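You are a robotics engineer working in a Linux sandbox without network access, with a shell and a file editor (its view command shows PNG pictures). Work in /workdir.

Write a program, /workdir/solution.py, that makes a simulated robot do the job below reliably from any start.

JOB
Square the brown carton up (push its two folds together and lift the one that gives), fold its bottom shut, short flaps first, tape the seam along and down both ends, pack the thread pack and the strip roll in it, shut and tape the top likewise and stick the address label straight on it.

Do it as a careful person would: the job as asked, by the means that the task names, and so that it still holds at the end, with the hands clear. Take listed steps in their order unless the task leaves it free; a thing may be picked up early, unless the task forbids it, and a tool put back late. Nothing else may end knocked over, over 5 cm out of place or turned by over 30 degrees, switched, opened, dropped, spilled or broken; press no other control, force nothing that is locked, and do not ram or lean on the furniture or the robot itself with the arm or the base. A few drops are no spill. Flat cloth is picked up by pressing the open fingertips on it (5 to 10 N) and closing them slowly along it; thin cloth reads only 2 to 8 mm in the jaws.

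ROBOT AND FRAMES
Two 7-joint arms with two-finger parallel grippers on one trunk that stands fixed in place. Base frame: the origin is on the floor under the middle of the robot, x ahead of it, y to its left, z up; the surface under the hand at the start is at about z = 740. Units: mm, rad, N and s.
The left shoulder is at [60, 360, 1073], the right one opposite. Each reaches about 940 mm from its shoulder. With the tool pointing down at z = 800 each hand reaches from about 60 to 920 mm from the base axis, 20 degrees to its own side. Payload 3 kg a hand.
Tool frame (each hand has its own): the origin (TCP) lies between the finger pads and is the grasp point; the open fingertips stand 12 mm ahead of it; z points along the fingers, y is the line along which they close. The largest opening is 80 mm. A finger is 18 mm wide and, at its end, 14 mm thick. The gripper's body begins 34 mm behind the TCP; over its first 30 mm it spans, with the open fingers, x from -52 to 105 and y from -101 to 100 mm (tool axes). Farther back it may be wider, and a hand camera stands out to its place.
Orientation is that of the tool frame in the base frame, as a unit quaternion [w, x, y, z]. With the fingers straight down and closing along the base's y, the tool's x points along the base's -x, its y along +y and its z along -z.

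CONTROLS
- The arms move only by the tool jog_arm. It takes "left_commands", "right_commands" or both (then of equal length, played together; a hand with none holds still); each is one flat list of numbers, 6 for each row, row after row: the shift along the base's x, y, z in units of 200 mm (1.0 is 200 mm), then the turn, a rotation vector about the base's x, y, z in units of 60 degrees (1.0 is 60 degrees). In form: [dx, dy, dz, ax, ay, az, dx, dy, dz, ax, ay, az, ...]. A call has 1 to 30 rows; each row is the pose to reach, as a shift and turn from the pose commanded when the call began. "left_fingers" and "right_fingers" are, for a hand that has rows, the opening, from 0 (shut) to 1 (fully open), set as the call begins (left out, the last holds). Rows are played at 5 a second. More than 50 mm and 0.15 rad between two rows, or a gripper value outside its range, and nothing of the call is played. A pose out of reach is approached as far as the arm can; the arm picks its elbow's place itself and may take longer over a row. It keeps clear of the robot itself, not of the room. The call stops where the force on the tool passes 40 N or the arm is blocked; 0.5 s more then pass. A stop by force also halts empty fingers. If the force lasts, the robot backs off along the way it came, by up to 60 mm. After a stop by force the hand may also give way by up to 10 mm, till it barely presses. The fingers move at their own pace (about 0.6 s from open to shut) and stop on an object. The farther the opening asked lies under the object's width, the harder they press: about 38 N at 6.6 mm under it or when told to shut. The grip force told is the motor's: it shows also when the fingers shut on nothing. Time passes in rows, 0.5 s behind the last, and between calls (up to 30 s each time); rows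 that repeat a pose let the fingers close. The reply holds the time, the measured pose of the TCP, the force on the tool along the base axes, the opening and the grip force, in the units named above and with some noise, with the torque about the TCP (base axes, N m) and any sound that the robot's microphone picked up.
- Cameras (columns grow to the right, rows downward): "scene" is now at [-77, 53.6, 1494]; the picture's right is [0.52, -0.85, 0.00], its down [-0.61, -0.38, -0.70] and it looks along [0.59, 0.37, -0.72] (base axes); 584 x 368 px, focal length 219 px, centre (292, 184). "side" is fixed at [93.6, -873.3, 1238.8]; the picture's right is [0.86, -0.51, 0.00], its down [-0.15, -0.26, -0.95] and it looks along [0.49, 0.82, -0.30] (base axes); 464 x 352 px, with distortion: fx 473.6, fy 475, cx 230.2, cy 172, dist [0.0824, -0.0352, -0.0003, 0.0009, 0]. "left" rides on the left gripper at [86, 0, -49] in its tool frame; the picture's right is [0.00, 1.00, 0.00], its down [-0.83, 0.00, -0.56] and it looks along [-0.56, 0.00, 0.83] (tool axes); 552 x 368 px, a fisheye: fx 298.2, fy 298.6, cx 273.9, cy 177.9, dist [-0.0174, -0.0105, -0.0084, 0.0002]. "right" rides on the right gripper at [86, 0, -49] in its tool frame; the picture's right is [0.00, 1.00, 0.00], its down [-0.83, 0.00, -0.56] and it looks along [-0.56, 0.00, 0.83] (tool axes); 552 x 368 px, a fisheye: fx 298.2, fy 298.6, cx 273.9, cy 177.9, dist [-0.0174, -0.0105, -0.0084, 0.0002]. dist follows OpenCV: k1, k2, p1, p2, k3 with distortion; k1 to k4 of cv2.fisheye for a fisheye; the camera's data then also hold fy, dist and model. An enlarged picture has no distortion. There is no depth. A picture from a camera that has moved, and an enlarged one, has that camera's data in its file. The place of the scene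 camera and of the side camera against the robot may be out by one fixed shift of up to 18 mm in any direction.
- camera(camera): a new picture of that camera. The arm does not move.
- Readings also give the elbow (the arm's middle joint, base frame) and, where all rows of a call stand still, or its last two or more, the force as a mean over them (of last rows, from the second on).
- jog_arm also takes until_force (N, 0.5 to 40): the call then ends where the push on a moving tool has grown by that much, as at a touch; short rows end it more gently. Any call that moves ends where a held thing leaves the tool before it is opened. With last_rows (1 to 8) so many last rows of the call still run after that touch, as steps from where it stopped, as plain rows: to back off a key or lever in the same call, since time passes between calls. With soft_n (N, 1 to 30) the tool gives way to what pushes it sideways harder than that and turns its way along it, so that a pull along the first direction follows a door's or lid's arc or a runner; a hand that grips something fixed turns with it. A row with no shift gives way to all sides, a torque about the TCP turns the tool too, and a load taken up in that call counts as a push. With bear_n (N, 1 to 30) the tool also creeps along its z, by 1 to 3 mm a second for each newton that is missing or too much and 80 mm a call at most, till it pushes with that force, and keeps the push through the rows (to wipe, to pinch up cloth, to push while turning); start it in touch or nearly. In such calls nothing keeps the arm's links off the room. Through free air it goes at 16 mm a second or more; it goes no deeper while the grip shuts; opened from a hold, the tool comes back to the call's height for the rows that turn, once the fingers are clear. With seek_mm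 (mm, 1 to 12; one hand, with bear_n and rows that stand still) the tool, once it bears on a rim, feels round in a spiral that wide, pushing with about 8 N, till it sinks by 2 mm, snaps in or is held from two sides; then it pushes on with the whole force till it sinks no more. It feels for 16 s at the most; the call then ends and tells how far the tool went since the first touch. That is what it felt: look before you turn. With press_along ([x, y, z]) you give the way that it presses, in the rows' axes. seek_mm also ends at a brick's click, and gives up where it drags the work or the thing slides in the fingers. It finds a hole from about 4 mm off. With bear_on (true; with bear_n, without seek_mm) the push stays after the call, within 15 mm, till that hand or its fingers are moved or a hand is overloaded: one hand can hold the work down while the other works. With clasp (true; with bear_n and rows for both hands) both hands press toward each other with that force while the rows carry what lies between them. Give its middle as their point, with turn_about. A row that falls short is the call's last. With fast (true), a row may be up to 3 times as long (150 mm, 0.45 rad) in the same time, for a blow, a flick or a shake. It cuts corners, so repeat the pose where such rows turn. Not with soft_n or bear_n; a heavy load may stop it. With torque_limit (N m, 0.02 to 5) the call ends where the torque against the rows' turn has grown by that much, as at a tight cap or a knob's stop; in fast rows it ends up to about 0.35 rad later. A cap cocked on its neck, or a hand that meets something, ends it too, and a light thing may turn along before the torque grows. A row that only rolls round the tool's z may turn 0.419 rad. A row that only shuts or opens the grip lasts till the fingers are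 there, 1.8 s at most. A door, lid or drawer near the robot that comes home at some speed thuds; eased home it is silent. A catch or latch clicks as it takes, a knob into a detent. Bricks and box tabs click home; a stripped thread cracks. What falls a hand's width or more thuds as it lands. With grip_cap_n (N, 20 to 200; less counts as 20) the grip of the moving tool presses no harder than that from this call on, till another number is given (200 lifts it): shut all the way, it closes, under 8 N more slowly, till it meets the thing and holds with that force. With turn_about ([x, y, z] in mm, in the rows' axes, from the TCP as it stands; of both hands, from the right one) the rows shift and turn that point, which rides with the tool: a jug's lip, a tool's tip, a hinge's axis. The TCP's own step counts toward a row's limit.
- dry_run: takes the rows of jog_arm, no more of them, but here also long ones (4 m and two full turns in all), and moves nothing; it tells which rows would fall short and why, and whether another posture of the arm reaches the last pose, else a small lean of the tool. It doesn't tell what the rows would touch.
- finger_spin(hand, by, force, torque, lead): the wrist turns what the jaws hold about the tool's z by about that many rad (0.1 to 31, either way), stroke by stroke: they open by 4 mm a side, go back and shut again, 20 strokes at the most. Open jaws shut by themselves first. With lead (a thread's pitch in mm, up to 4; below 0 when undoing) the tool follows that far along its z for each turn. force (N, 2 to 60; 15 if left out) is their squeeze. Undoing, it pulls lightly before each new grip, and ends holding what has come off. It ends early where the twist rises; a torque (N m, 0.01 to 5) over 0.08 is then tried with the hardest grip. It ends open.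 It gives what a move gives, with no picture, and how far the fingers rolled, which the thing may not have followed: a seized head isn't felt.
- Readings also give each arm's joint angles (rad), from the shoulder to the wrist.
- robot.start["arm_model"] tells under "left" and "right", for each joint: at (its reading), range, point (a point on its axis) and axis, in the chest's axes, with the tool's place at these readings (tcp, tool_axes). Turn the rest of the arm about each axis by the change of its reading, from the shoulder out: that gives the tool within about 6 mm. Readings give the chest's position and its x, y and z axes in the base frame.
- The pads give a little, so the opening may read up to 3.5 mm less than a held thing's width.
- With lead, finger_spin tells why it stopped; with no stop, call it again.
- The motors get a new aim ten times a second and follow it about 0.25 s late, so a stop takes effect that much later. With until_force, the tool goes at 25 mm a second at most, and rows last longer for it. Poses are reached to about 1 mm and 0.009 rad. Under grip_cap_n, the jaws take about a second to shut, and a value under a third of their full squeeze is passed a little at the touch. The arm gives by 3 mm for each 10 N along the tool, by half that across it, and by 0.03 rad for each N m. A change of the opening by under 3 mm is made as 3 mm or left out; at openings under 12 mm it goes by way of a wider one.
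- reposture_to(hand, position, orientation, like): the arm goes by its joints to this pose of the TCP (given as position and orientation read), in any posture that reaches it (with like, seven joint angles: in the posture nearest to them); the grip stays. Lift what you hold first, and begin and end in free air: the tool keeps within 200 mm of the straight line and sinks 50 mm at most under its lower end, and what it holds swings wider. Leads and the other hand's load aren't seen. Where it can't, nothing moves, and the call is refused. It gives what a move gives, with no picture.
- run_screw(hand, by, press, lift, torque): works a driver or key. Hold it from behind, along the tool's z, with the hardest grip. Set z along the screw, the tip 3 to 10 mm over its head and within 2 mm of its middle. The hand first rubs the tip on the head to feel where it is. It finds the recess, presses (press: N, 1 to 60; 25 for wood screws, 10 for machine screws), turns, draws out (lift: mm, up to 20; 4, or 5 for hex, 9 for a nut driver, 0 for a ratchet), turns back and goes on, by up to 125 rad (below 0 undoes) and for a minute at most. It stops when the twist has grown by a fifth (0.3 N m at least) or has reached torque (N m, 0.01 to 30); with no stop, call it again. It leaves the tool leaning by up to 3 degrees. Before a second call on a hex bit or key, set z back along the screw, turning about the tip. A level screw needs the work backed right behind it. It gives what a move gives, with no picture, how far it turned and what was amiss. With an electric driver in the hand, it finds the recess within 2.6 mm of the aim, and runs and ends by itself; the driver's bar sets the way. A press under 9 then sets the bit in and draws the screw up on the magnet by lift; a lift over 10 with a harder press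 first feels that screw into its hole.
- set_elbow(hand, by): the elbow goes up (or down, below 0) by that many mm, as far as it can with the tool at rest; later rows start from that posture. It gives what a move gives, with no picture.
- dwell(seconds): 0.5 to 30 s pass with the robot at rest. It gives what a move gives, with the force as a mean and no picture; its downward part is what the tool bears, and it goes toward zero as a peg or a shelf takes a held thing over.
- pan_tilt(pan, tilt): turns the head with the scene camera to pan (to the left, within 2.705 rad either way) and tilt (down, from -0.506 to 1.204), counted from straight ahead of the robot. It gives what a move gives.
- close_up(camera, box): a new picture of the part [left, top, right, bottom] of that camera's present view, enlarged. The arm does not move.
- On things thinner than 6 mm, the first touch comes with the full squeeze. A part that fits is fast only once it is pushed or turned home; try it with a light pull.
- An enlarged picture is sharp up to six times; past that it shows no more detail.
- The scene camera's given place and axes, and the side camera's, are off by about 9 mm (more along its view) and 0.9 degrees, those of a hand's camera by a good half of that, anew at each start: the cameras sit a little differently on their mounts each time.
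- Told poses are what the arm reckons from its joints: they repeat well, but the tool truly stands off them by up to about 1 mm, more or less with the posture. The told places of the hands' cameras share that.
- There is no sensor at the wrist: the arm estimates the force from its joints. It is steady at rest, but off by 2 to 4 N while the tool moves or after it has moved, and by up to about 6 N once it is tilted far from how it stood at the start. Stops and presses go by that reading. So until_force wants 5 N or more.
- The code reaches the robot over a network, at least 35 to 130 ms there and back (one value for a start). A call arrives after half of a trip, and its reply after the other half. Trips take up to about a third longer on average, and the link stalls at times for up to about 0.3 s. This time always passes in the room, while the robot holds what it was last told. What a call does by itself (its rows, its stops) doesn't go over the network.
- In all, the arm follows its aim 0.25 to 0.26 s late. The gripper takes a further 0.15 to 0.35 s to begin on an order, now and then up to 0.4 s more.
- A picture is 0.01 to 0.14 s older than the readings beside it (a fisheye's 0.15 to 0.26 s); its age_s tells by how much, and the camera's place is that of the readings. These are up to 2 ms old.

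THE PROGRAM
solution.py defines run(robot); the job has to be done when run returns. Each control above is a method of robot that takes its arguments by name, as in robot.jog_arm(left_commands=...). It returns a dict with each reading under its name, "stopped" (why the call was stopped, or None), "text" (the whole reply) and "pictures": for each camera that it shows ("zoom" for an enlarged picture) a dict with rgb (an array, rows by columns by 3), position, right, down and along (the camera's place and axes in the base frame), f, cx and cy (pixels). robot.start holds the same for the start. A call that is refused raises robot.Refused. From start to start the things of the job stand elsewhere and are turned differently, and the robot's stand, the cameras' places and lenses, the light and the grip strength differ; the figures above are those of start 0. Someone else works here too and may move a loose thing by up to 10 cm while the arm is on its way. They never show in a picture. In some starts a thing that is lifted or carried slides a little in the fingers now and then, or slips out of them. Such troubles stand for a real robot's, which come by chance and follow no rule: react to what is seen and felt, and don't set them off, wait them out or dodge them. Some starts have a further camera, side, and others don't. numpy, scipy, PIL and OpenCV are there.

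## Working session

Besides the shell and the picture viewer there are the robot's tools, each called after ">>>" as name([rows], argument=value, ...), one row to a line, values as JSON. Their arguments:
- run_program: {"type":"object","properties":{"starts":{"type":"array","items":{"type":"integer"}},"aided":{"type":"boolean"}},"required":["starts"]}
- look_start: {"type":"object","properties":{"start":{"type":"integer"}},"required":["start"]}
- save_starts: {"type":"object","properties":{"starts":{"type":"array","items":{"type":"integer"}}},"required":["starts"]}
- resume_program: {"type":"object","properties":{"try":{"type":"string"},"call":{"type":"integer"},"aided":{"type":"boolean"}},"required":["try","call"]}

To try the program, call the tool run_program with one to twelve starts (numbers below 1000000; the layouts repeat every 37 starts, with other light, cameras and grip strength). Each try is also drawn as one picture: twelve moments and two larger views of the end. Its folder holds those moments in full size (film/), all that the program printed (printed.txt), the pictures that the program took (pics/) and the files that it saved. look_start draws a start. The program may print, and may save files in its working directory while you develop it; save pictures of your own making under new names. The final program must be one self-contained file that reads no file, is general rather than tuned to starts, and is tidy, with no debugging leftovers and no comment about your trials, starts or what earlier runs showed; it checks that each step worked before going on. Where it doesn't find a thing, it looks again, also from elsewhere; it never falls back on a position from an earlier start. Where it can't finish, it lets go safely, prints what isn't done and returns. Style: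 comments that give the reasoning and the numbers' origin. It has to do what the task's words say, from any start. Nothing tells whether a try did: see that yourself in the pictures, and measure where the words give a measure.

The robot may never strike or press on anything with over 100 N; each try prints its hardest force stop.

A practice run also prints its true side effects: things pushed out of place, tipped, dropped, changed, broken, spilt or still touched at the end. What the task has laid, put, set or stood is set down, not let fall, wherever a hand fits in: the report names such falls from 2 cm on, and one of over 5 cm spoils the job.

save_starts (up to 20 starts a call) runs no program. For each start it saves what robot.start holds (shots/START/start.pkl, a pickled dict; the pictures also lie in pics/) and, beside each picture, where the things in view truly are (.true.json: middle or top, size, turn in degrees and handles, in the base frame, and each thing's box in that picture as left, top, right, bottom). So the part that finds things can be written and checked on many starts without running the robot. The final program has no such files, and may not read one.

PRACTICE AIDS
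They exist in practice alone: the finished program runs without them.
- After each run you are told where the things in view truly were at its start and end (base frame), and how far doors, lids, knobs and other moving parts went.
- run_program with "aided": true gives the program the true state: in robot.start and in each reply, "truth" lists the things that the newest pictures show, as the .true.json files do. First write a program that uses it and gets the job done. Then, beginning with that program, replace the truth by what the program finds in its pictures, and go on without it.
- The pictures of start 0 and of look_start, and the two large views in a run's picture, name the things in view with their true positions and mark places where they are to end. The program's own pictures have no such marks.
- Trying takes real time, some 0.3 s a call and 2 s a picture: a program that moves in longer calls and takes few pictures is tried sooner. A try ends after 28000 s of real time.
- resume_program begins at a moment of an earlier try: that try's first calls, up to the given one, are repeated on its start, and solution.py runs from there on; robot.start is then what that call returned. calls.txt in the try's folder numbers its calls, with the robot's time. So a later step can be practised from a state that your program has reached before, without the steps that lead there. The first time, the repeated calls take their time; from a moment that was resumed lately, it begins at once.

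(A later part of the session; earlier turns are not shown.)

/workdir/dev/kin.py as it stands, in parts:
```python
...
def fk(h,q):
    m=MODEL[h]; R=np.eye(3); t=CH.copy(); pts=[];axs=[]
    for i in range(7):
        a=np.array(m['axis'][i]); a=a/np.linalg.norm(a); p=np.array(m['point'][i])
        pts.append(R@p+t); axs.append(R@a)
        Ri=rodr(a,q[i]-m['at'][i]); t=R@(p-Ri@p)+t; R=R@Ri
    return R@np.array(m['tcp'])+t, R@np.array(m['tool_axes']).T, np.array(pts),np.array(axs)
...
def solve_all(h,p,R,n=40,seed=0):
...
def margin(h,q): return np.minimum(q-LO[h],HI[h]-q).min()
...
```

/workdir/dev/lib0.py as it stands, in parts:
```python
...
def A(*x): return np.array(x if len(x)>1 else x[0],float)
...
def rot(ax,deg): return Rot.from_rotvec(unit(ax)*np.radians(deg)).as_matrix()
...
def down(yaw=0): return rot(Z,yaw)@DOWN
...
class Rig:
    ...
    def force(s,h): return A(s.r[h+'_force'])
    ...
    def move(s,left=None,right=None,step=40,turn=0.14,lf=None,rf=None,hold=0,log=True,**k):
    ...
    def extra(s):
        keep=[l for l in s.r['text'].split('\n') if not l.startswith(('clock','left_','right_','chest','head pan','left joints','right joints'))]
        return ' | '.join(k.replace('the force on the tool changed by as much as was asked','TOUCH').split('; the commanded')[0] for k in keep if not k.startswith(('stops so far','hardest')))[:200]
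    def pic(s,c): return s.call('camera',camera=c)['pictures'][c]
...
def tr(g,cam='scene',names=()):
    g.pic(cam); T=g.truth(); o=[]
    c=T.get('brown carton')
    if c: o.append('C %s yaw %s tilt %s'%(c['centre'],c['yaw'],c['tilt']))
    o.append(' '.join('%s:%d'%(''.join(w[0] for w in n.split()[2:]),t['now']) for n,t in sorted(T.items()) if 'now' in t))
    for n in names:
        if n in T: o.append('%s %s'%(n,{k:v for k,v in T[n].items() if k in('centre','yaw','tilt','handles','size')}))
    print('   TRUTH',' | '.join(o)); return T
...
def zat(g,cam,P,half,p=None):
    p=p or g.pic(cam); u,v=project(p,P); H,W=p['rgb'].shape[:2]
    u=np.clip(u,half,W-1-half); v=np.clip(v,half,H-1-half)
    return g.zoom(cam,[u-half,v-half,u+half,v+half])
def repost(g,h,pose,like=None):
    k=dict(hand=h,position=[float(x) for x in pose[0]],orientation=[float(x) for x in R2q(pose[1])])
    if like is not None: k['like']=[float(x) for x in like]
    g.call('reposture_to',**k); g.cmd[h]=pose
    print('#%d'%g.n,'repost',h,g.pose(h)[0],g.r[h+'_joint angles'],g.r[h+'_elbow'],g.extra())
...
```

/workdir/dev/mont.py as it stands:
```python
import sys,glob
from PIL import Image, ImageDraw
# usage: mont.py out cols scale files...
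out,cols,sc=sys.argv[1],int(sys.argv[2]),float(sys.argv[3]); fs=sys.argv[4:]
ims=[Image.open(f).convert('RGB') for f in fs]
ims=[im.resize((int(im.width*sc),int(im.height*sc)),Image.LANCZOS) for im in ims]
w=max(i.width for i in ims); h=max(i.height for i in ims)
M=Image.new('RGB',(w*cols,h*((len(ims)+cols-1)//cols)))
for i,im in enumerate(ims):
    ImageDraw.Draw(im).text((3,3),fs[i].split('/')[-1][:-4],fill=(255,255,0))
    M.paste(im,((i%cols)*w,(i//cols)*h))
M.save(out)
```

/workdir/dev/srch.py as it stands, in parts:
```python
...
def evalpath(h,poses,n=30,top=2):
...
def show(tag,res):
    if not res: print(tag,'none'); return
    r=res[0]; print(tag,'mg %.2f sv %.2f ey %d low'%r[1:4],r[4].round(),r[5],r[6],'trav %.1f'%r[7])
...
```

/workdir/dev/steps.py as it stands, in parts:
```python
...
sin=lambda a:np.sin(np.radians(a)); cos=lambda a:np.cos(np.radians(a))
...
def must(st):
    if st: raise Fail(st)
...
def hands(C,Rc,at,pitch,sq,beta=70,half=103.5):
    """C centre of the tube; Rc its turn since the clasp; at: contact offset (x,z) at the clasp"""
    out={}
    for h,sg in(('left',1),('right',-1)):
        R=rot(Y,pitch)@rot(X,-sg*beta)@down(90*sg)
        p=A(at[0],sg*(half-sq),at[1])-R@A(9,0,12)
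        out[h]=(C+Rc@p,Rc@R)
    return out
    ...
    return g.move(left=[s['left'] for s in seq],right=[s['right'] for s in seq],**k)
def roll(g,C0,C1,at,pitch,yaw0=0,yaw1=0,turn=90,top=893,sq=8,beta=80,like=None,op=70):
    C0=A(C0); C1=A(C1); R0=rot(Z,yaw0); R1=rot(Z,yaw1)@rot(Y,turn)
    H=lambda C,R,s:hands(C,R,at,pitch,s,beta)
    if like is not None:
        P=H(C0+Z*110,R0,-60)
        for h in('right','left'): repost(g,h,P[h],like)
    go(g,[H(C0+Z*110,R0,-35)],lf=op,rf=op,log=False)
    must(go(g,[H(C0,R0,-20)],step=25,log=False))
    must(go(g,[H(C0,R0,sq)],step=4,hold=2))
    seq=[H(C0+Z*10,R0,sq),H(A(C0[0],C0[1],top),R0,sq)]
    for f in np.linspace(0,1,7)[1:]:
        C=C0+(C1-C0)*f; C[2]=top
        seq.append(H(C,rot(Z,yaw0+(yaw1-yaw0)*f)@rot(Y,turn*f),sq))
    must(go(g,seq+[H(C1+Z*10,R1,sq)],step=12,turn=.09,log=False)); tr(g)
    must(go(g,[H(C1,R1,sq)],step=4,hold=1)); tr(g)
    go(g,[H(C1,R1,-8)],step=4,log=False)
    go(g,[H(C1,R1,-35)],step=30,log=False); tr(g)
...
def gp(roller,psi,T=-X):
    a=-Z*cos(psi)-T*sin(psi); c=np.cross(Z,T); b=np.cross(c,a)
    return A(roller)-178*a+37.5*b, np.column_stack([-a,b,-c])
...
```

```bash
cd /workdir; R=$(ls -d runs/* | tail -1); cut -c1-220 $R/printed.txt; python3 dev/mont.py dev/m.png 4 1 $R/pics/*_zoom.png
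```

```text
#1 244.4 r [793.8  -1.8 967.7] err [-0.3  0.2  0.5] F [-1.2 -0.4 -4.4] op 22.1 ey -262.2 
#2 ((-90, 48), -38, 6) res -4.9 cx 524.0 L 178.0 F [-0.4 -0.5 -3.5] tau 0.01 op 22.1 
#3 ((-90, 48), -38, 6) res -0.2 cx 519.1 L 178.0 F [ 4.5  0.4 -2.7] tau -0.65 op 22.1 
#4 ((-90, 24), -38, 6) res -0.3 cx 518.8 L 178.0 F [ 5.7  0.6 -5.1] tau -0.68 op 22.1 heard: rip
#5 ((-90, 2), -38, 6) res -0.2 cx 518.7 L 178.0 F [ 5.8 -0.3 -3.2] tau -0.69 op 22.1 heard: rip
#7 ((0, -80), -15, 7) res -1.0 cx 518.5 L 178.0 F [9.9 0.7 7.7] tau -1.24 op 23.1 
#10 263.0 l [454.7  -0.7 934.8] err [-0.3  0.3 -0.2] F [ 0.5  1.8 -0.4] op 60.0 ey 282.1 
   TRUTH C [483.0, 68.0, 856.0] yaw 178.0 tilt 90 | bbf:90 btf:1 bw:89 fbf:90 lbf:97 ltf:0 lw:90 rbf:94 rtf:0 rw:90
#13 ((0, -55), 5, 10) res -2.9 cx 518.5 L 178.0 F [-1.7 -0.7 -1. ] tau 0.28 op 22.1 
#14 ((0, -10), 12, 10) res -2.9 cx 519.6 L 176.2 F [ 1.7 -0.7 -2. ] tau 0.24 op 22.1 
#15 ((0, 40), 12, 10) res -3.3 cx 520.7 L 174.5 F [ 0.4  0.1 -4.7] tau 0.2 op 22.1 
#16 ((0, 70), 25, 9) res -3.1 cx 521.9 L 172.5 F [-0.4  1.  -2.6] tau 0.26 op 22.1 
#17 ((0, 95), 45, 6) res -4.7 cx 521.9 L 172.5 F [-1.2  0.8 -3.6] tau 0.24 op 22.1 
   TRUTH C [324.0, 70.0, 856.0] yaw 179.0 tilt 90 | bbf:90 btf:1 bw:89 fbf:90 lbf:97 ltf:0 lw:90 rbf:94 rtf:0 rw:90
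#20 287.4 l [599.7  -0.7 907.8] err [-0.3  0.3 -0.2] F [ 0.5 -1.5  1.4] op 60.0 ey 249.0 
   TRUTH C [324.0, 70.0, 856.0] yaw 179.0 tilt 90 | bbf:90 btf:1 bw:89 fbf:90 lbf:97 ltf:0 lw:90 rbf:94 rtf:0 rw:90
RESUME 21 521.9403324021695 172.49031159645793
#22 ((30, 0), 55, 7) res -2.9 cx 521.9 L 172.5 F [-0.1 -0.1 -1.6] tau 0.1 op 22.1 
#25 ((60, 0), 60, 7) res -2.4 cx 521.9 L 172.5 F [ 0.5 -0.1 -2.5] tau 0.43 op 22.1 
#26 ((90, 4), 62, 6) res -4.8 cx 521.9 L 172.5 F [ 0.9  0.5 -2.1] tau 0.42 op 22.1 
#29 ((90, 25), 58, 6) res -6.6 cx 524.4 L 172.5 F [0.6 0.4 3.6] tau 0.09 op 22.1 heard: snap
#30 ((90, 50), 51, 5.5) res -7.0 cx 527.6 L 172.5 F [-3.4 -2.9 23.5] tau 0.3 op 22.8 
   TRUTH C [283.0, 69.0, 856.0] yaw -176.0 tilt 90 | bbf:90 btf:0 bw:89 fbf:90 lbf:97 ltf:0 lw:90 rbf:94 rtf:0 rw:90
RESUME 33 531.1621396233481 172.49031159645793
#34 ((90, 50), 46, 3) res -3.6 cx 531.2 L 172.5 F [-1.8 -0.3 -3.8] tau 0.38 op 22.1 
#35 ((90, 50), 42, 3) res -4.3 cx 531.2 L 172.5 F [-1.   0.7 -4.2] tau 0.34 op 22.1 
#36 ((90, 50), 38, 3) res -4.2 cx 531.2 L 172.5 F [-0.1  0.4 -4.8] tau 0.31 op 22.1 
#37 ((90, 50), 34, 3) res -4.0 cx 531.2 L 172.5 F [-2.3  0.3 -2.4] tau 0.34 op 22.1 
#38 ((90, 50), 30, 3) res -4.9 cx 531.2 L 172.5 F [-2.4  0.1 -2.2] tau 0.27 op 22.1 
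#41 310.6 r [ 329.    -1.9 1022.9] err [ 0.5  0.1 -0. ] F [ 1.8  0.5 -1.9] op 22.1 ey -360.1 
   TRUTH C [252.0, 67.0, 855.0] yaw -171.0 tilt 90 | bbf:90 btf:0 bw:89 fbf:90 lbf:97 ltf:0 lw:90 rbf:94 rtf:0 rw:90
```

View /workdir/dev/m.png

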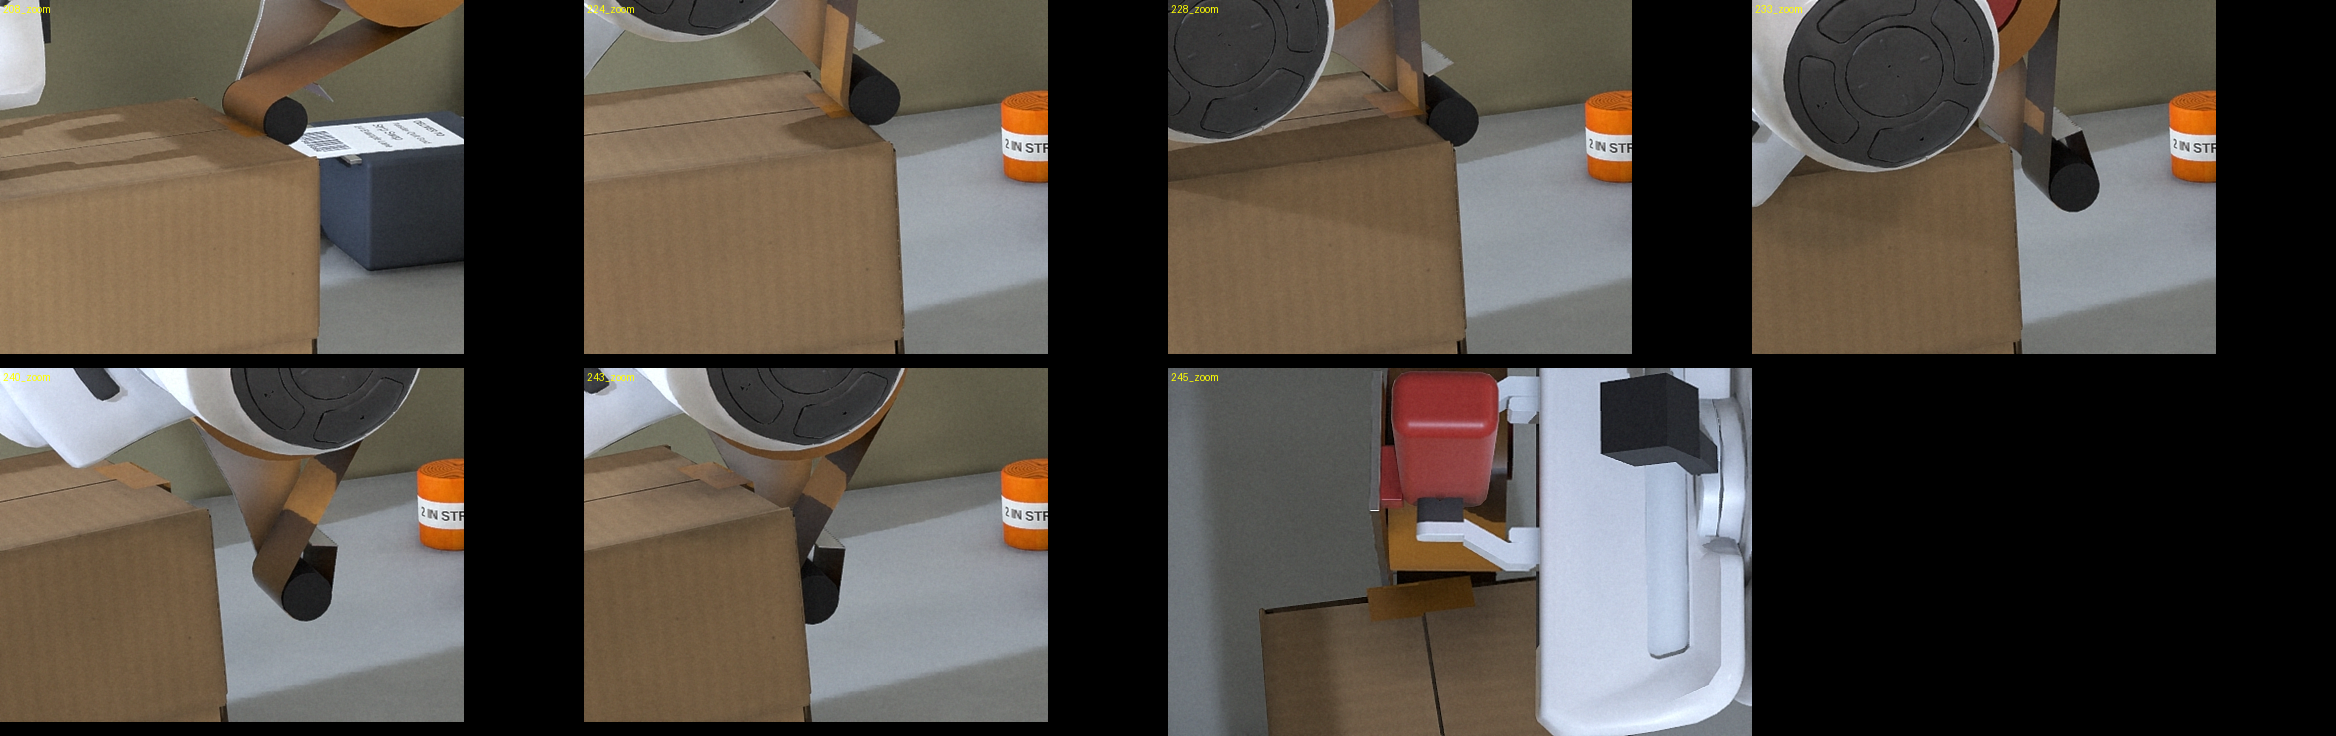

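```bash
cd /workdir; cat >> dev/steps.py <<'E'
class Tape:
    def __init__(s,g,cx,cy,zt): s.g=g; s.cx,s.cy,s.zt=cx,cy,zt; s.L=178.
    def pose(s,u,h,psi,phi=0,f=0):
        """u along x from centre, h above top: the roller's centre"""
        P=A(s.cx+u,s.cy,s.zt+h); p,R=gp(P,psi); p=p+R[:,0]*(s.L-178); F=f*A(-sin(phi),0,cos(phi))
        return p-0.3*F, Rot.from_rotvec(-0.04*np.cross(P-p,F)/1000).as_matrix()@R
    def at(s):
        p,R=s.g.pose('right'); r=p+R@A(-s.L,-37.5,0); return r[0]-s.cx,r[2]-s.zt
    def go(s,*ws,step=5):
        st=s.g.move(right=[s.pose(*w) for w in ws],step=step,turn=.05,hold=1,log=False); g=s.g; u,h=s.at()
        print('#%d'%g.n,A(ws[-1]),'at %.1f %.1f'%(u,h),'cx %.1f L %.1f'%(s.cx,s.L),'F',g.force('right'),'tau',g.r['right_torque'][1],'op',g.r['right_opening'],g.extra())
        must(st); return u-ws[-1][0],h-ws[-1][1]
E
cat > solution.py <<'E'
import sys,time; sys.path.insert(0,'/workdir/dev')
from steps import *
def run(robot):
    g=Rig(robot)
    try:
        g.cmd['left']=(A(455,-1,909),down(0)); g.cmd['right']=gp((655,-2,822),-35)
        t=Tape(g,524,-2,903.75); W=112
        g.move(right=gp((655,-2,850),-38),step=10)
        for i in range(6):
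            r=t.go((W,-52,-38,-90,6),step=3)[0]; t.cx+=r
            if abs(r)<1: break
        t.cx+=.5*t.go((W,-28,-38,-90,6))[0]
        t.go((W,-3,-38,-90,6))
        t.go((W+2,10,-36),(W-2,19,-28),(97,18,-15),step=3); zat(g,'side',A(620,0,890),40)
        t.go((96,12,-15,0,7),(80,12,-15,0,7),step=3); zat(g,'side',A(620,0,890),40)
        g.move(left=[((455,-1,935),None)],step=5)
        g.move(left=[((455,0,1000),None),((455,230,1030),None)],log=False); tr(g)
        for u,psi,f in((55,5,10),(10,12,10),(-40,12,10),(-70,25,9),(-90,42,6)):
            r=t.go((u,12,psi,0,f),step=6)[1]
            if psi<20: t.L+=.6*r; t.cx-=.6*r*sin(38)
        tr(g)
        g.move(left=[((600,200,1000),None),((600,-1,980),None),((600,-1,930),None)],log=False)
        g.move(left=((600,-1,908),None),step=4,hold=1); tr(g)
        print('RESUME',g.n,t.cx,t.L)
        t.go((-101,12,45,0,6),step=3); zat(g,'side',A(410,0,880),40)
        t.go((-116,12,52),(-122,4,60),(-120,-5,62),step=3); zat(g,'side',A(410,0,880),40)
        for i in range(3):
            r=t.go((-W,-6,62,90,6),step=3)[0]; t.cx+=r
            if abs(r)<1: break
        t.cx+=.5*t.go((-W,-28,58,90,6))[0]
        t.cx+=.5*t.go((-W,-52,51,90,5.5))[0]; tr(g); zat(g,'side',A(410,0,880),40)
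        print('RESUME',g.n,t.cx,t.L)
        for psi in(46,42,38,34,30):
            t.go((-W,-52,psi,90,3))
            if 'snap' in g.r['text']: break
        zat(g,'side',A(410,0,880),40)
        t.go((-W-25,-52,psi)); zat(g,'side',A(410,0,880),40); zat(g,'scene',A(410,0,880),30); tr(g)
    except Fail as e: print('FAIL',e)
E
cat > dev/last.sh <<'E'
cd /workdir; R=$(ls -d runs/* | tail -1); echo $R; head -n ${2:-0} $R/printed.txt | cut -c1-220; python3 dev/mont.py dev/m.png ${1:-4} ${3:-1} $R/pics/*_zoom.png
E
```

```text
(no output)
```

>>> resume_program(try="043_start5", call=157, aided=true)

```text
start 5: the program ran to its end; ended at 311 s after 47 calls; force stops 0; side effects: swap carton back bottom is still touched; swap carton front bottom is still touched; swap gun is still touched; picture: runs/045_start5/film.png
truly, at the start (base frame, mm): brown carton middle [635.0, 34.0, 742.0], turned -87.0 degrees; thread pack middle [660.0, 242.0, 765.0], turned -135.0 degrees; brown carton inside top [595.0, 32.0, 813.0], turned -87.0 degrees; strip roll middle [649.0, 352.0, 765.0], turned -31.0 degrees; address label middle [835.0, 250.0, 815.0], turned -98.0 degrees; brown carton back wall middle [643.0, -106.0, 751.0], turned to 178.0 degrees (shut 90.0, open 0.0); brown carton right wall middle [644.0, -136.0, 744.0], turned to 2.0 degrees (shut 90.0, open 0.0); brown carton back bottom flap middle [562.0, -111.0, 751.0], turned to 0.0 degrees (shut 90.0, open 0.0); brown carton back top flap middle [724.0, -101.0, 751.0], turned to 0.0 degrees (shut 90.0, open 0.0); brown carton right bottom flap middle [567.0, -140.0, 744.0], turned to -0.0 degrees (shut 90.0, open 0.0); brown carton right top flap middle [722.0, -132.0, 744.0],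 turned to -0.0 degrees (shut 90.0, open 0.0); brown carton front bottom flap middle [554.0, 29.0, 742.0], turned to 0.0 degrees (shut 90.0, open 0.0); brown carton front top flap middle [716.0, 38.0, 742.0], turned to 0.0 degrees (shut 90.0, open 0.0); brown carton left wall middle [633.0, 64.0, 748.0], turned to 2.0 degrees (shut 90.0, open 0.0); brown carton left bottom flap middle [556.0, 59.0, 748.0], turned to 0.0 degrees (shut 90.0, open 0.0); brown carton left top flap middle [710.0, 68.0, 748.0], turned to 0.0 degrees (shut 90.0, open 0.0)
truly, at the end (base frame, mm): brown carton middle [525.0, 69.0, 856.0], turned -180.0 degrees; thread pack middle [660.0, 242.0, 765.0], turned -135.0 degrees; brown carton inside top [526.0, -3.0, 896.0], turned -180.0 degrees; strip roll middle [649.0, 352.0, 765.0], turned -31.0 degrees; address label middle [835.0, 250.0, 815.0], turned -98.0 degrees; brown carton left bottom flap middle [591.0, -2.0, 894.0], turned to 97.5 degrees (shut 90.0, open 0.0); brown carton left wall middle [626.0, -3.0, 856.0], turned to 88.9 degrees (shut 90.0, open 0.0); red tape gun middle [330.0, -1.0, 991.0], turned -1.0 degrees; brown carton front bottom flap middle [525.0, 33.0, 902.0], turned to 90.7 degrees (shut 90.0, open 0.0); brown carton back bottom flap middle [523.0, -39.0, 902.0], turned to 90.6 degrees (shut 90.0, open 0.0); brown carton back wall middle [524.0, -75.0, 856.0], turned to 91.1 degrees (shut 90.0, open 0.0); brown carton left top flap middle [626.0, -3.0, 779.0], turned to 0.1 degrees (shut 90.0, open 0.0); brown carton right bottom flap middle [458.0, -4.0, 895.0], turned to 95.1 degrees (shut 90.0, open 0.0); brown carton front top flap middle [525.0, 69.0, 775.0], turned to -0.2 degrees (shut 90.0, open 0.0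); brown carton back top flap middle [524.0, -74.0, 775.0], turned to 1.2 degrees (shut 90.0, open 0.0); brown carton right wall middle [422.0, -4.0, 856.0], turned to 88.9 degrees (shut 90.0, open 0.0)
truly, parts that move: brown carton back wall turns from 90 (shut) to 0 (open) degrees: 178 at the start, 91.1 to 178 on the way, 91.1 at the end; brown carton right wall turns from 90 (shut) to 0 (open) degrees: 2 at the start, 2 to 88.9 on the way, 88.9 at the end; brown carton back bottom flap turns from 90 (shut) to 0 (open) degrees: 0 at the start, 0 to 90.6 on the way, 90.6 at the end; brown carton back top flap turns from 90 (shut) to 0 (open) degrees: 0 at the start, 0 to 1.9 on the way, 1.2 at the end; brown carton right bottom flap turns from 90 (shut) to 0 (open) degrees: -0 at the start, -0 to 95.1 on the way, 95.1 at the end; brown carton right top flap turns from 90 (shut) to 0 (open) degrees: -0 at the start, -0 to -0 on the way, -0 at the end; brown carton front bottom flap turns from 90 (shut) to 0 (open) degrees: 0 at the start, 0 to 90.7 on the way, 90.7 at the end; brown carton front top flap turns from 90 (shut) to 0 (open) degrees: 0 at the start, -0.8 to 0 on the way, -0.2 at the end
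au 0.05 op 22.1 
#10 [ 80.  12. -15.   0.   7.] at 81.6 13.1 cx 522.1 L 178.0 F [2.4 0.1 6.8] tau 0.65 op 22.1 heard: rip
#13 265.1 l [454.6  -0.5 935.1] err [-0.4  0.5  0.1] F [ 1.1 -0.3 -1.1] op 60.0 ey 282.1 
   TRUTH C [523.0, 70.0, 856.0] yaw -180.0 tilt 90 | bbf:90 btf:0 bw:91 fbf:90 lbf:97 ltf:0 lw:88 rbf:95 rtf:0 rw:88
#16 [55. 12.  5.  0. 10.] at 56.9 11.9 cx 522.1 L 178.0 F [ 1.3 -0.1  5.9] tau 0.19 op 22.1 heard: rip, rip
#17 [10. 12. 12.  0. 10.] at 10.8 11.3 cx 522.2 L 177.9 F [1.7 0.9 4.3] tau 0.09 op 22.1 heard: rip, rip
#18 [-40.  12.  12.   0.  10.] at -39.5 11.7 cx 522.4 L 177.5 F [1.2 0.2 5.4] tau 0.16 op 22.1 heard: rip, rip
#19 [-70.  12.  25.   0.   9.] at -70.9 10.7 cx 522.5 L 177.3 F [-0.6 -0.9  4.3] tau -0.21 op 22.1 heard: rip
#20 [-90.  12.  42.   0.   6.] at -93.2 9.3 cx 522.5 L 177.3 F [ 0.9 -0.1  0.8] tau -0.19 op 21.9 heard: rip, rip
   TRUTH C [523.0, 70.0, 856.0] yaw -180.0 tilt 90 | bbf:90 btf:0 bw:91 fbf:90 lbf:97 ltf:0 lw:88 rbf:95 rtf:0 rw:88
#23 289.0 l [599.6  -2.2 915.9] err [-0.4 -1.2  7.9] F [-4.6  0.6 15.2] op 60.0 ey 250.0 
   TRUTH C [523.0, 68.0, 856.0] yaw -180.0 tilt 90 | bbf:90 btf:1 bw:91 fbf:90 lbf:97 ltf:0 lw:88 rbf:95 rtf:0 rw:88
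RESUME 24 522.5109679834998 177.34660766306578
#25 [-101.   12.   45.    0.    6.] at -104.5 9.3 cx 522.5 L 177.3 F [-1.   0.   0.8] tau -0.14 op 21.9 
#28 [-120.   -5.   62.] at -119.8 -4.5 cx 522.5 L 177.3 F [ 0.1  0.4 -2.3] tau 0.41 op 22.1 
#31 [-112.   -6.   62.   90.    6.] at -113.5 -6.6 cx 522.5 L 177.3 F [-9.1 -1.1 -1.8] tau 1.34 op 22.3 heard: rip
#32 [-112.   -6.   62.   90.    6.] at -112.3 -6.3 cx 521.0 L 177.3 F [-7.4  0.2 -1.6] tau 1.21 op 22.3 
#33 [-112.  -28.   58.   90.    6.] at -112.6 -28.9 cx 520.7 L 177.3 F [-7.1  0.7 -1.3] tau 1.3 op 22.3 heard: rip
#34 [-112.   -52.    51.    90.     5.5] at -112.0 -51.9 cx 520.4 L 177.3 F [-5.1  1.5 -3.4] tau 1.15 op 22.3 heard: rip
   TRUTH C [525.0, 69.0, 856.0] yaw -180.0 tilt 90 | bbf:90 btf:1 bw:91 fbf:90 ftf:0 lbf:97 ltf:0 lw:88 rbf:95 rw:88
RESUME 37 520.3942381990898 177.34660766306578
#38 [-112.  -52.   46.   90.    3.] at -111.5 -52.2 cx 520.4 L 177.3 F [-6.   0.2 -2.4] tau 0.94 op 22.3 
#39 [-112.  -52.   42.   90.    3.] at -111.9 -51.7 cx 520.4 L 177.3 F [-7.3  0.  -1. ] tau 0.92 op 22.3 heard: snap
#42 [-137.  -52.   42.] at -137.0 -51.8 cx 520.4 L 177.3 F [ 1.6 -0.9 -4.6] tau 0.32 op 22.3 
   TRUTH C [525.0, 69.0, 856.0] yaw -180.0 tilt 90 | bbf:90 btf:1 bw:91 fbf:90 ftf:0 lbf:97 ltf:0 lw:88 rbf:95 rw:88
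```

```bash
sh /workdir/dev/last.sh 4 12
```

```text
runs/045_start5
#1 244.4 r [793.8  -1.8 967.7] err [-0.3  0.2  0.5] F [-1.2 -0.4 -4.4] op 22.1 ey -262.2 
#2 [112. -52. -38. -90.   6.] at 110.4 -50.4 cx 524.0 L 178.0 F [ 4.9  0.6 -2.1] tau -0.5 op 22.1 
#3 [112. -52. -38. -90.   6.] at 112.0 -50.5 cx 522.4 L 178.0 F [ 5.6  0.6 -3. ] tau -0.7 op 22.1 
#4 [112. -28. -38. -90.   6.] at 111.3 -27.0 cx 522.5 L 178.0 F [ 5.9  1.1 -4.2] tau -0.64 op 22.1 heard: rip
#5 [112.  -3. -38. -90.   6.] at 111.4 -2.5 cx 522.1 L 178.0 F [ 5.5 -0.1 -2.6] tau -0.7 op 22.1 heard: rip
#7 [ 97.  18. -15.] at 96.0 18.4 cx 522.1 L 178.0 F [ 0.2  0.3 -1.4] tau 0.05 op 22.1 
#10 [ 80.  12. -15.   0.   7.] at 81.6 13.1 cx 522.1 L 178.0 F [2.4 0.1 6.8] tau 0.65 op 22.1 heard: rip
#13 265.1 l [454.6  -0.5 935.1] err [-0.4  0.5  0.1] F [ 1.1 -0.3 -1.1] op 60.0 ey 282.1 
   TRUTH C [523.0, 70.0, 856.0] yaw -180.0 tilt 90 | bbf:90 btf:0 bw:91 fbf:90 lbf:97 ltf:0 lw:88 rbf:95 rtf:0 rw:88
#16 [55. 12.  5.  0. 10.] at 56.9 11.9 cx 522.1 L 178.0 F [ 1.3 -0.1  5.9] tau 0.19 op 22.1 heard: rip, rip
#17 [10. 12. 12.  0. 10.] at 10.8 11.3 cx 522.2 L 177.9 F [1.7 0.9 4.3] tau 0.09 op 22.1 heard: rip, rip
#18 [-40.  12.  12.   0.  10.] at -39.5 11.7 cx 522.4 L 177.5 F [1.2 0.2 5.4] tau 0.16 op 22.1 heard: rip, rip
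```

View /workdir/dev/m.png

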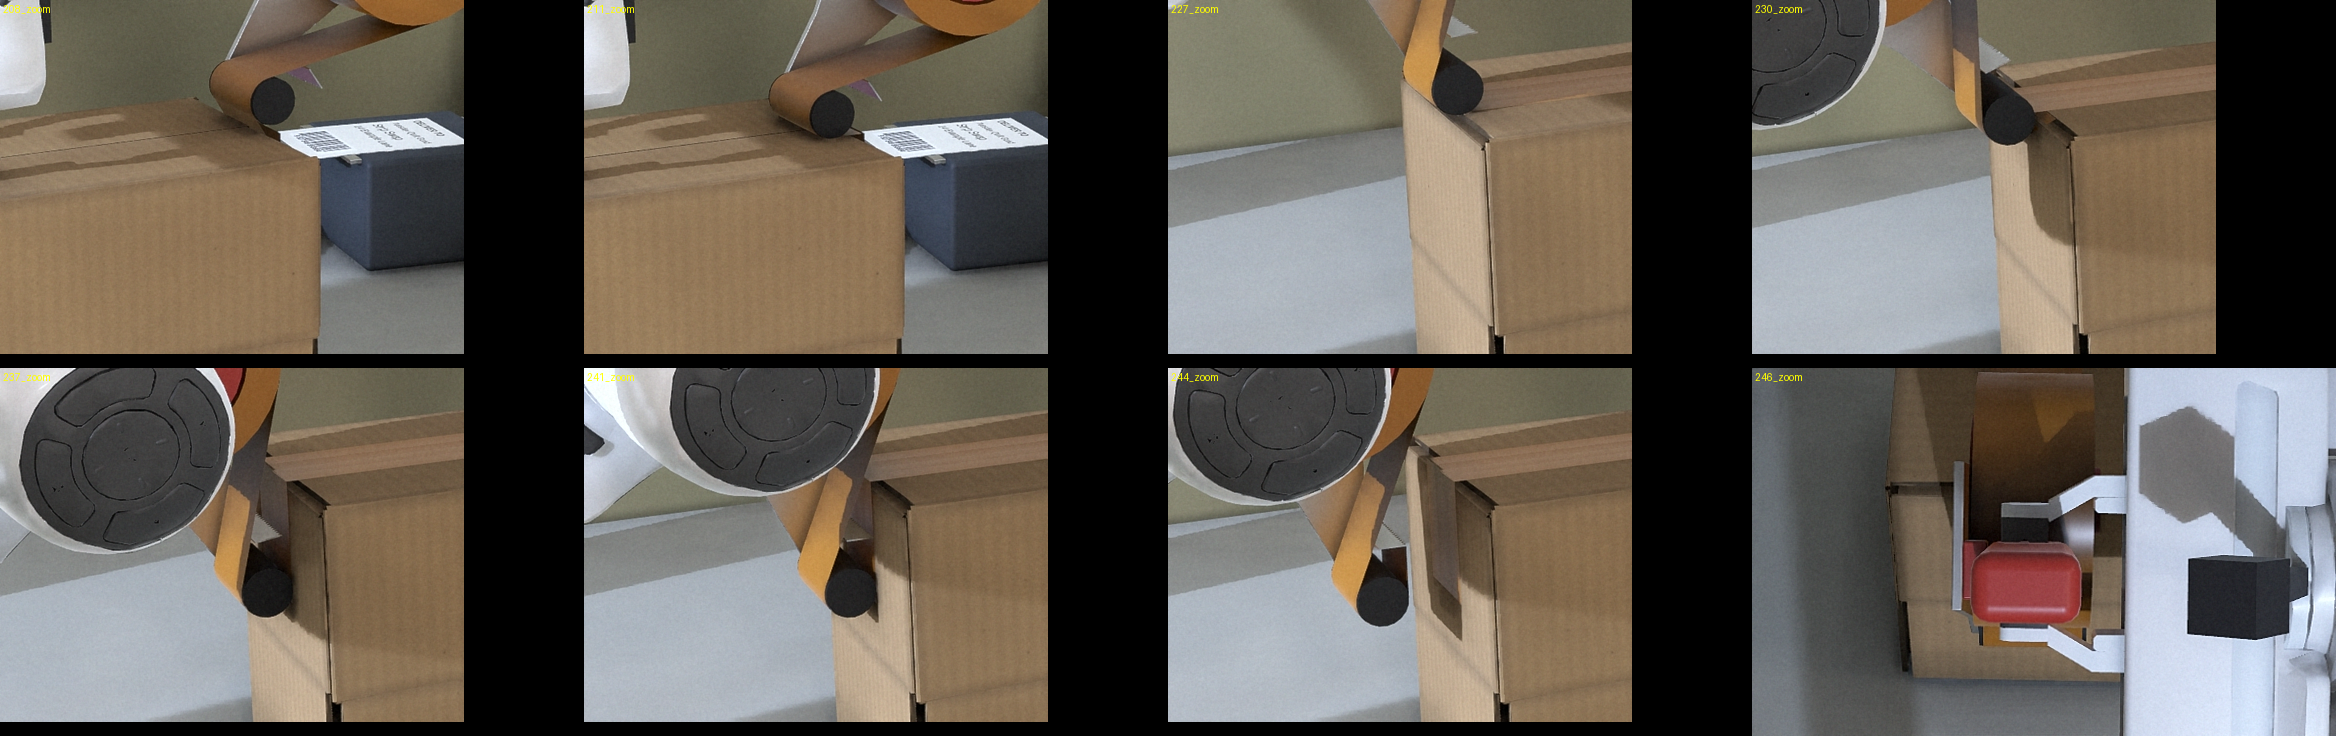

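```bash
cd /workdir/dev; cat > t5.py <<'E'
from srch import *
from steps import *
from multiprocessing import Pool
np.set_printoptions(precision=2,suppress=True,linewidth=170)
for yaw in(180,170,-170,160,-160):
    S=[q for q in kin.solve_all('left',A(445,40,812),down(yaw),n=60)]
    S=[q for q in S if kin.fk('left',q)[2][3,2]>1100 and kin.fk('left',q)[2][2:4,1].max()<400 and abs(q[0])<1.6]
    S.sort(key=lambda q:-kin.margin('left',q))
    print(yaw,[(q.round(2),round(kin.margin('left',q),2),kin.fk('left',q)[2][3].round()) for q in S[:2]])
def job(a):
    h,z0,z1,at,p0=a; C0=A(490,40,z0); C1=A(490,40,z1)
    P=[hands(C0,np.eye(3),at,p0,8,80,73.5)[h]]+[hands(A(490,40,905),rot(Y,t),at,p0,8,80,73.5)[h] for t in(0,30,60,90)]+[hands(C1,rot(Y,90),at,p0,8,80,73.5)[h]]
    return evalpath(h,P,n=24)
J=[(h,z0,z1,at,p0) for h in('left','right') for z0,z1,at,p0 in((856,843.5,(0,0),-90),(856,843.5,(0,0),-45),(843.5,787.75,(-28,15),-90),(843.5,787.75,(-28,15),-75))]
for j,r in zip(J,Pool(2).map(job,J)): show(str(j),r)
E
python3 t5.py; cat ../runs/032_start5/solution.py | tail -12; grep -h RESUME ../runs/045_start5/printed.txt; tail -1 ../runs/045_start5/calls.txt
```

```text
180 [(array([-0.23,  0.56,  0.84,  2.33, -0.82,  0.57, -1.88]), np.float64(0.71), array([ 284.,  349., 1311.])), (array([-0.15,  0.51,  0.76,  2.34, -0.73,  0.53, -1.94]), np.float64(0.7), array([ 273.,  334., 1319.]))]
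170 [(array([-0.23,  0.56,  0.84,  2.33, -0.83,  0.58, -2.05]), np.float64(0.71), array([ 284.,  350., 1311.])), (array([-0.17,  0.52,  0.78,  2.34, -0.75,  0.54, -2.1 ]), np.float64(0.7), array([ 276.,  337., 1317.]))]
-170 [(array([-0.22,  0.56,  0.83,  2.33, -0.81,  0.57, -1.71]), np.float64(0.71), array([ 283.,  348., 1312.])), (array([ 1.58,  0.54, -0.81,  2.33,  0.79,  0.56, -2.82]), np.float64(0.7), array([ 117.,  147., 1314.]))]
160 [(array([ 0.03,  0.44,  0.6 ,  2.36, -0.56,  0.47, -2.4 ]), np.float64(0.68), array([ 256.,  308., 1329.])), (array([ 0.11,  0.42,  0.53,  2.37, -0.49,  0.45, -2.45]), np.float64(0.67), array([ 249.,  298., 1332.]))]
-160 [(array([ 1.55,  0.52, -0.78,  2.34,  0.75,  0.54, -2.62]), np.float64(0.7), array([ 122.,  152., 1317.])), (array([-0.16,  0.52,  0.77,  2.34, -0.74,  0.54, -1.58]), np.float64(0.7), array([ 275.,  336., 1318.]))]
('left', 856, 843.5, (0, 0), -90) mg 0.56 sv 0.52 ey 353 low [755. 799.] [ 0.05  0.53  0.05  2.41  1.83  1.49 -1.39] [0.06 0.53 0.07 2.35 1.63 1.34 0.27] trav 1.9
('left', 856, 843.5, (0, 0), -45) mg 0.57 sv 0.52 ey 352 low [750. 796.] [ 0.08  0.49  0.05  2.41  1.78  1.37 -0.56] [0.06 0.57 0.04 2.29 1.51 1.44 1.08] trav 1.8
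('left', 843.5, 787.75, (-28, 15), -90) mg 0.46 sv 0.50 ey 357 low [758. 771.] [ 0.02  0.49  0.08  2.49  1.83  1.49 -1.43] [0.03 0.63 0.09 2.27 1.62 1.32 0.25] trav 2.1
('left', 843.5, 787.75, (-28, 15), -75) mg 0.46 sv 0.50 ey 356 low [753. 771.] [ 0.05  0.47  0.07  2.5   1.83  1.45 -1.16] [0.05 0.64 0.07 2.25 1.57 1.35 0.53] trav 2.1
('right', 856, 843.5, (0, 0), -90) mg 0.61 sv 0.52 ey 333 low [755. 799.] [ 0.26  0.56  0.04  2.36  2.03  1.45 -1.38] [0.23 0.55 0.09 2.3  1.8  1.27 0.28] trav 1.9
('right', 856, 843.5, (0, 0), -45) mg 0.62 sv 0.53 ey 316 low [750. 796.] [ 0.4   0.51 -0.08  2.36  1.99  1.37 -0.53] [ 0.34  0.6  -0.05  2.24  1.7   1.43  1.1 ] trav 1.8
('right', 843.5, 787.75, (-28, 15), -90) mg 0.52 sv 0.51 ey 340 low [758. 771.] [ 0.25  0.52  0.07  2.44  2.04  1.45 -1.42] [0.21 0.65 0.09 2.21 1.78 1.27 0.26] trav 2.1
('right', 843.5, 787.75, (-28, 15), -75) mg 0.52 sv 0.52 ey 341 low [753. 771.] [ 0.24  0.5   0.09  2.44  2.03  1.39 -1.15] [0.19 0.66 0.1  2.19 1.73 1.28 0.54] trav 2.1
                R=rot(X,-sg*beta)@down(90*sg); o[h]=(C+A(0,sg*y,z)-R@A(0,0,12),R)
            return o
        go(g,[F(140,45,85)],lf=0,rf=0); tr(g); print('RESUME',g.n)
        for y,z in((100,45),(85,45),(70,40),(62,30),(60,20),(60,15)):
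            go(g,[F(y,z,85)],step=5,hold=2); tr(g)
        g.pic('side'); g.pic('left')
        go(g,[F(65,30,85),F(120,50,85)],step=10,hold=2); tr(g)
        g.call('dwell',seconds=5); tr(g)
        go(g,[F(65,40,85),F(60,13,85)],step=8,hold=2); tr(g)
        g.call('dwell',seconds=30); tr(g)
        go(g,[F(65,30,85),F(120,50,85)],step=10,hold=2); tr(g)
    except Fail as e: print('FAIL',e)
RESUME 24 522.5109679834998 177.34660766306578
RESUME 37 520.3942381990898 177.34660766306578
204 310.5 s camera
```

```bash
cd /workdir; sed -i 's/def roll(g,C0,C1,at,pitch,yaw0=0,yaw1=0,turn=90,top=893,sq=8,beta=80,like=None,op=70):/def roll(g,C0,C1,at,pitch,yaw0=0,yaw1=0,turn=90,top=893,sq=8,beta=80,like=None,op=70,half=103.5):/; s/H=lambda C,R,s:hands(C,R,at,pitch,s,beta)/H=lambda C,R,s:hands(C,R,at,pitch,s,beta,half)/' dev/steps.py
cat > solution.py <<'E'
import sys,time; sys.path.insert(0,'/workdir/dev')
from steps import *
def run(robot):
    g=Rig(robot)
    try:
        g.move(left=[((600,-1,940),None),((600,0,1000),None),((560,260,1050),None)],log=False)
        g.move(right=[gp((380,-2,960),42),gp((500,-50,980),12),gp((670,-200,960),-25)],log=False)
        G=A(614.4,-444,770); yaw=35
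        repost(g,'right',(G+Z*300,down(yaw)),[-0.5,0.2,0.4,2.0,-0.2,0.9,-0.6])
        g.move(right=(G+Z*20,None),log=False)
        g.move(right=(G-Z*3,None),step=4,until_force=6)
        g.move(right=(None,None),rf=50,hold=3)
        g.move(right=[(G+Z*60,None),(A(520,-330,1000),down(0))],log=False); tr(g,'side',['red tape gun'])
        print('RESUME',g.n)
        roll(g,(525,-3,856),(500,30,843.5),(0,0),-90,top=905,like=[0.14,0.44,-0.03,2.5,2.0,1.5,-1.4],op=50,half=73.5); g.pic('side')
        roll(g,(500,30,843.5),(500,30,787.75),(-26,15),-90,top=905,op=50,half=73.5); g.pic('side')
        print('RESUME',g.n)
    except Fail as e: print('FAIL',e)
E
cat > dev/film.sh <<'E'
cd /workdir; R=$(ls -d runs/* | tail -1); echo $R; head -n ${2:-0} $R/printed.txt | cut -c1-220; python3 dev/mont.py dev/m.png ${1:-4} ${3:-1} $R/pics/*_side.png
E
```

```text
(no output)
```

>>> resume_program(try="045_start5", call=204, aided=true)

```text
start 5: the program ran to its end; ended at 373 s after 33 calls; force stops 0; side effects: none; picture: runs/046_start5/film.png
truly, at the start (base frame, mm): brown carton middle [635.0, 34.0, 742.0], turned -87.0 degrees; thread pack middle [660.0, 242.0, 765.0], turned -135.0 degrees; brown carton inside top [595.0, 32.0, 813.0], turned -87.0 degrees; strip roll middle [649.0, 352.0, 765.0], turned -31.0 degrees; address label middle [835.0, 250.0, 815.0], turned -98.0 degrees; brown carton back wall middle [643.0, -106.0, 751.0], turned to 178.0 degrees (shut 90.0, open 0.0); brown carton right wall middle [644.0, -136.0, 744.0], turned to 2.0 degrees (shut 90.0, open 0.0); brown carton back bottom flap middle [562.0, -111.0, 751.0], turned to 0.0 degrees (shut 90.0, open 0.0); brown carton back top flap middle [724.0, -101.0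, 751.0], turned to 0.0 degrees (shut 90.0, open 0.0); brown carton right bottom flap middle [567.0, -140.0, 744.0], turned to -0.0 degrees (shut 90.0, open 0.0); brown carton right top flap middle [722.0, -132.0, 744.0], turned to -0.0 degrees (shut 90.0, open 0.0); brown carton front bottom flap middle [554.0, 29.0, 742.0], turned to 0.0 degrees (shut 90.0, open 0.0); brown carton front top flap middle [716.0, 38.0, 742.0], turned to 0.0 degrees (shut 90.0, open 0.0); brown carton left wall middle [633.0, 64.0, 748.0], turned to 2.0 degrees (shut 90.0, open 0.0); brown carton left bottom flap middle [556.0, 59.0, 748.0], turned to 0.0 degrees (shut 90.0, open 0.0); brown carton left top flap middle [710.0, 68.0, 748.0], turned to 0.0 degrees (shut 90.0, open 0.0)
truly, at the end (base frame, mm): brown carton middle [499.0, 102.0, 787.0], turned -1.0 degrees; thread pack middle [660.0, 242.0, 765.0], turned -135.0 degrees; strip roll middle [649.0, 352.0, 765.0], turned -31.0 degrees; address label middle [835.0, 250.0, 815.0], turned -98.0 degrees; brown carton back wall middle [500.0, -42.0, 787.0], turned to 91.1 degrees (shut 90.0, open 0.0); brown carton back top flap middle [500.0, -41.0, 869.0], turned to 1.0 degrees (shut 90.0, open 0.0); brown carton front top flap middle [499.0, 102.0, 869.0], turned to -0.1 degrees (shut 90.0, open 0.0); brown carton front bottom flap middle [499.0, 66.0, 742.0], turned to 90.7 degrees (shut 90.0, open 0.0); brown carton back bottom flap middle [500.0, -6.0, 742.0], turned to 90.5 degrees (shut 90.0, open 0.0); brown carton right bottom flap middle [566.0, 29.0, 748.0], turned to 93.9 degrees (shut 90.0, open 0.0); brown carton right wall middle [601.0, 29.0, 787.0], turned to 88.9 degrees (shut 90.0, open 0.0); brown carton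 left bottom flap middle [433.0, 32.0, 749.0], turned to 96.2 degrees (shut 90.0, open 0.0); brown carton right top flap middle [601.0, 29.0, 865.0], turned to -0.0 degrees (shut 90.0, open 0.0); brown carton left wall middle [398.0, 32.0, 787.0], turned to 88.9 degrees (shut 90.0, open 0.0); brown carton left top flap middle [398.0, 32.0, 865.0], turned to 0.1 degrees (shut 90.0, open 0.0); red tape gun middle [636.0, -409.0, 769.0], turned 35.0 degrees
truly, parts that move: brown carton back wall turns from 90 (shut) to 0 (open) degrees: 178 at the start, 91.1 to 178 on the way, 91.1 at the end; brown carton right wall turns from 90 (shut) to 0 (open) degrees: 2 at the start, 2 to 88.9 on the way, 88.9 at the end; brown carton back bottom flap turns from 90 (shut) to 0 (open) degrees: 0 at the start, 0 to 90.6 on the way, 90.5 at the end; brown carton back top flap turns from 90 (shut) to 0 (open) degrees: 0 at the start, 0 to 1.9 on the way, 1 at the end; brown carton right bottom flap turns from 90 (shut) to 0 (open) degrees: -0 at the start, -0 to 95.1 on the way, 93.9 at the end; brown carton right top flap turns from 90 (shut) to 0 (open) degrees: -0 at the start, -0 to -0 on the way, -0 at the end; brown carton front bottom flap turns from 90 (shut) to 0 (open) degrees: 0 at the start, 0 to 90.7 on the way, 90.7 at the end; brown carton front top flap turns from 90 (shut) to 0 (open) degrees: 0 at the start, -0.1 to 0 on the way, -0.1 at the end
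#3 repost right [ 614.4 -444.6 1069.8] [-0.438, 0.045, 0.291, 2.018, -0.016, 1.086, -0.745] [153.9, -378.0, 1384.8] 
#5 327.3 r [ 615.  -444.4  770.2] err [0. 0. 0.] F [ 0.1  0.3 -2.5] op 22.1 ey -441.0 stopped in row 6 (right hand): TOUCH
#6 329.1 r [ 614.  -443.6  770.3] err [-1.   0.8  0.1] F [ 1.1 -0.1  1. ] op 49.9 ey -439.9 
   TRUTH C [524.0, 69.0, 856.0] yaw -180.0 tilt 90 | bbf:90 btf:1 bw:91 fbf:90 lbf:97 ltf:0 lw:88 rbf:95 rtf:0 rw:88 | red tape gun {'centre': [636.0, -409.0, 769.0], 'size': [307.0, 125.0, 58.0], 'yaw': 35.0, 'tilt': 0, 'handles': [[570.0, -477.0, 769.0]]}
RESUME 8
#9 repost right [ 531.9 -149.4  965.8] [-0.148, 0.265, 0.185, 2.44, 1.738, 1.443, -1.143] [220.9, -368.8, 1357.1] 
#10 repost left [532.  144.2 965.6] [-0.059, 0.264, 0.105, 2.436, 1.756, 1.457, -1.143] [221.9, 361.1, 1357.0] 
#13 343.8 l [532.9  84.1 855.6] err [ 1.1  8.2 -0.4] F [-3.  14.2  4.9] op 49.6 ey 349.0 
#13 343.8 r [533.  -89.9 856. ] err [ 1.2 -8.   0. ] F [  0.8 -16.2   4.4] op 49.9 ey -351.1 
   TRUTH C [502.0, 101.0, 853.0] yaw 100.0 tilt 90 | bbf:90 btf:1 bw:91 fbf:90 ftf:0 lbf:97 ltf:0 lw:88 rbf:94 rtf:0 rw:88
#16 351.6 l [501.6 116.4 836.5] err [ 1.6  7.5 -0.2] F [-2.  12.8  2.6] op 49.6 ey 360.3 
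#16 351.6 r [501.4 -57.3 835.9] err [ 1.4 -8.4 -0.8] F [  1.1 -15.    1.4] op 49.9 ey -338.0 
   TRUTH C [502.0, 101.0, 844.0] yaw -91.0 tilt 90 | bbf:90 btf:1 bw:91 fbf:90 ftf:0 lbf:97 ltf:0 lw:88 rbf:94 rtf:0 rw:88
   TRUTH C [500.0, 102.0, 844.0] yaw -90.0 tilt 91 | bbf:90 btf:1 bw:91 fbf:90 ftf:0 lbf:96 ltf:0 lw:88 rbf:94 rtf:0 rw:88
#24 361.4 l [481.3 116.8 858.3] err [ 0.5  7.9 -0.2] F [-5.2 14.9  5.9] op 49.5 ey 366.9 
#24 361.4 r [482.3 -57.2 858.7] err [ 1.5 -8.3  0.2] F [ -3.1 -19.    5.4] op 50.5 ey -342.0 
   TRUTH C [501.0, 102.0, 796.0] yaw 0.0 tilt 89 | bbf:90 btf:1 bw:91 fbf:90 ftf:0 lbf:96 ltf:0 lw:88 rbf:94 rtf:0 rw:88
#28 370.8 l [515.9 116.5 807.3] err [0.9 7.6 0.3] F [-2.8 13.3  7.5] op 49.8 ey 367.0 
#28 370.8 r [517.1 -57.5 806.4] err [ 2.1 -8.6 -0.6] F [  3.  -17.3   1.2] op 50.4 ey -343.0 
   TRUTH C [501.0, 101.0, 787.0] yaw 0.0 tilt 90 | bbf:90 btf:1 bw:91 fbf:90 ftf:0 lbf:96 ltf:0 lw:88 rbf:94 rtf:0 rw:88
   TRUTH C [499.0, 102.0, 787.0] yaw -1.0 tilt 90 | bbf:90 btf:1 bw:91 fbf:90 ftf:0 lbf:96 ltf:0 lw:88 rbf:93 rtf:0 rw:88
RESUME 33
```

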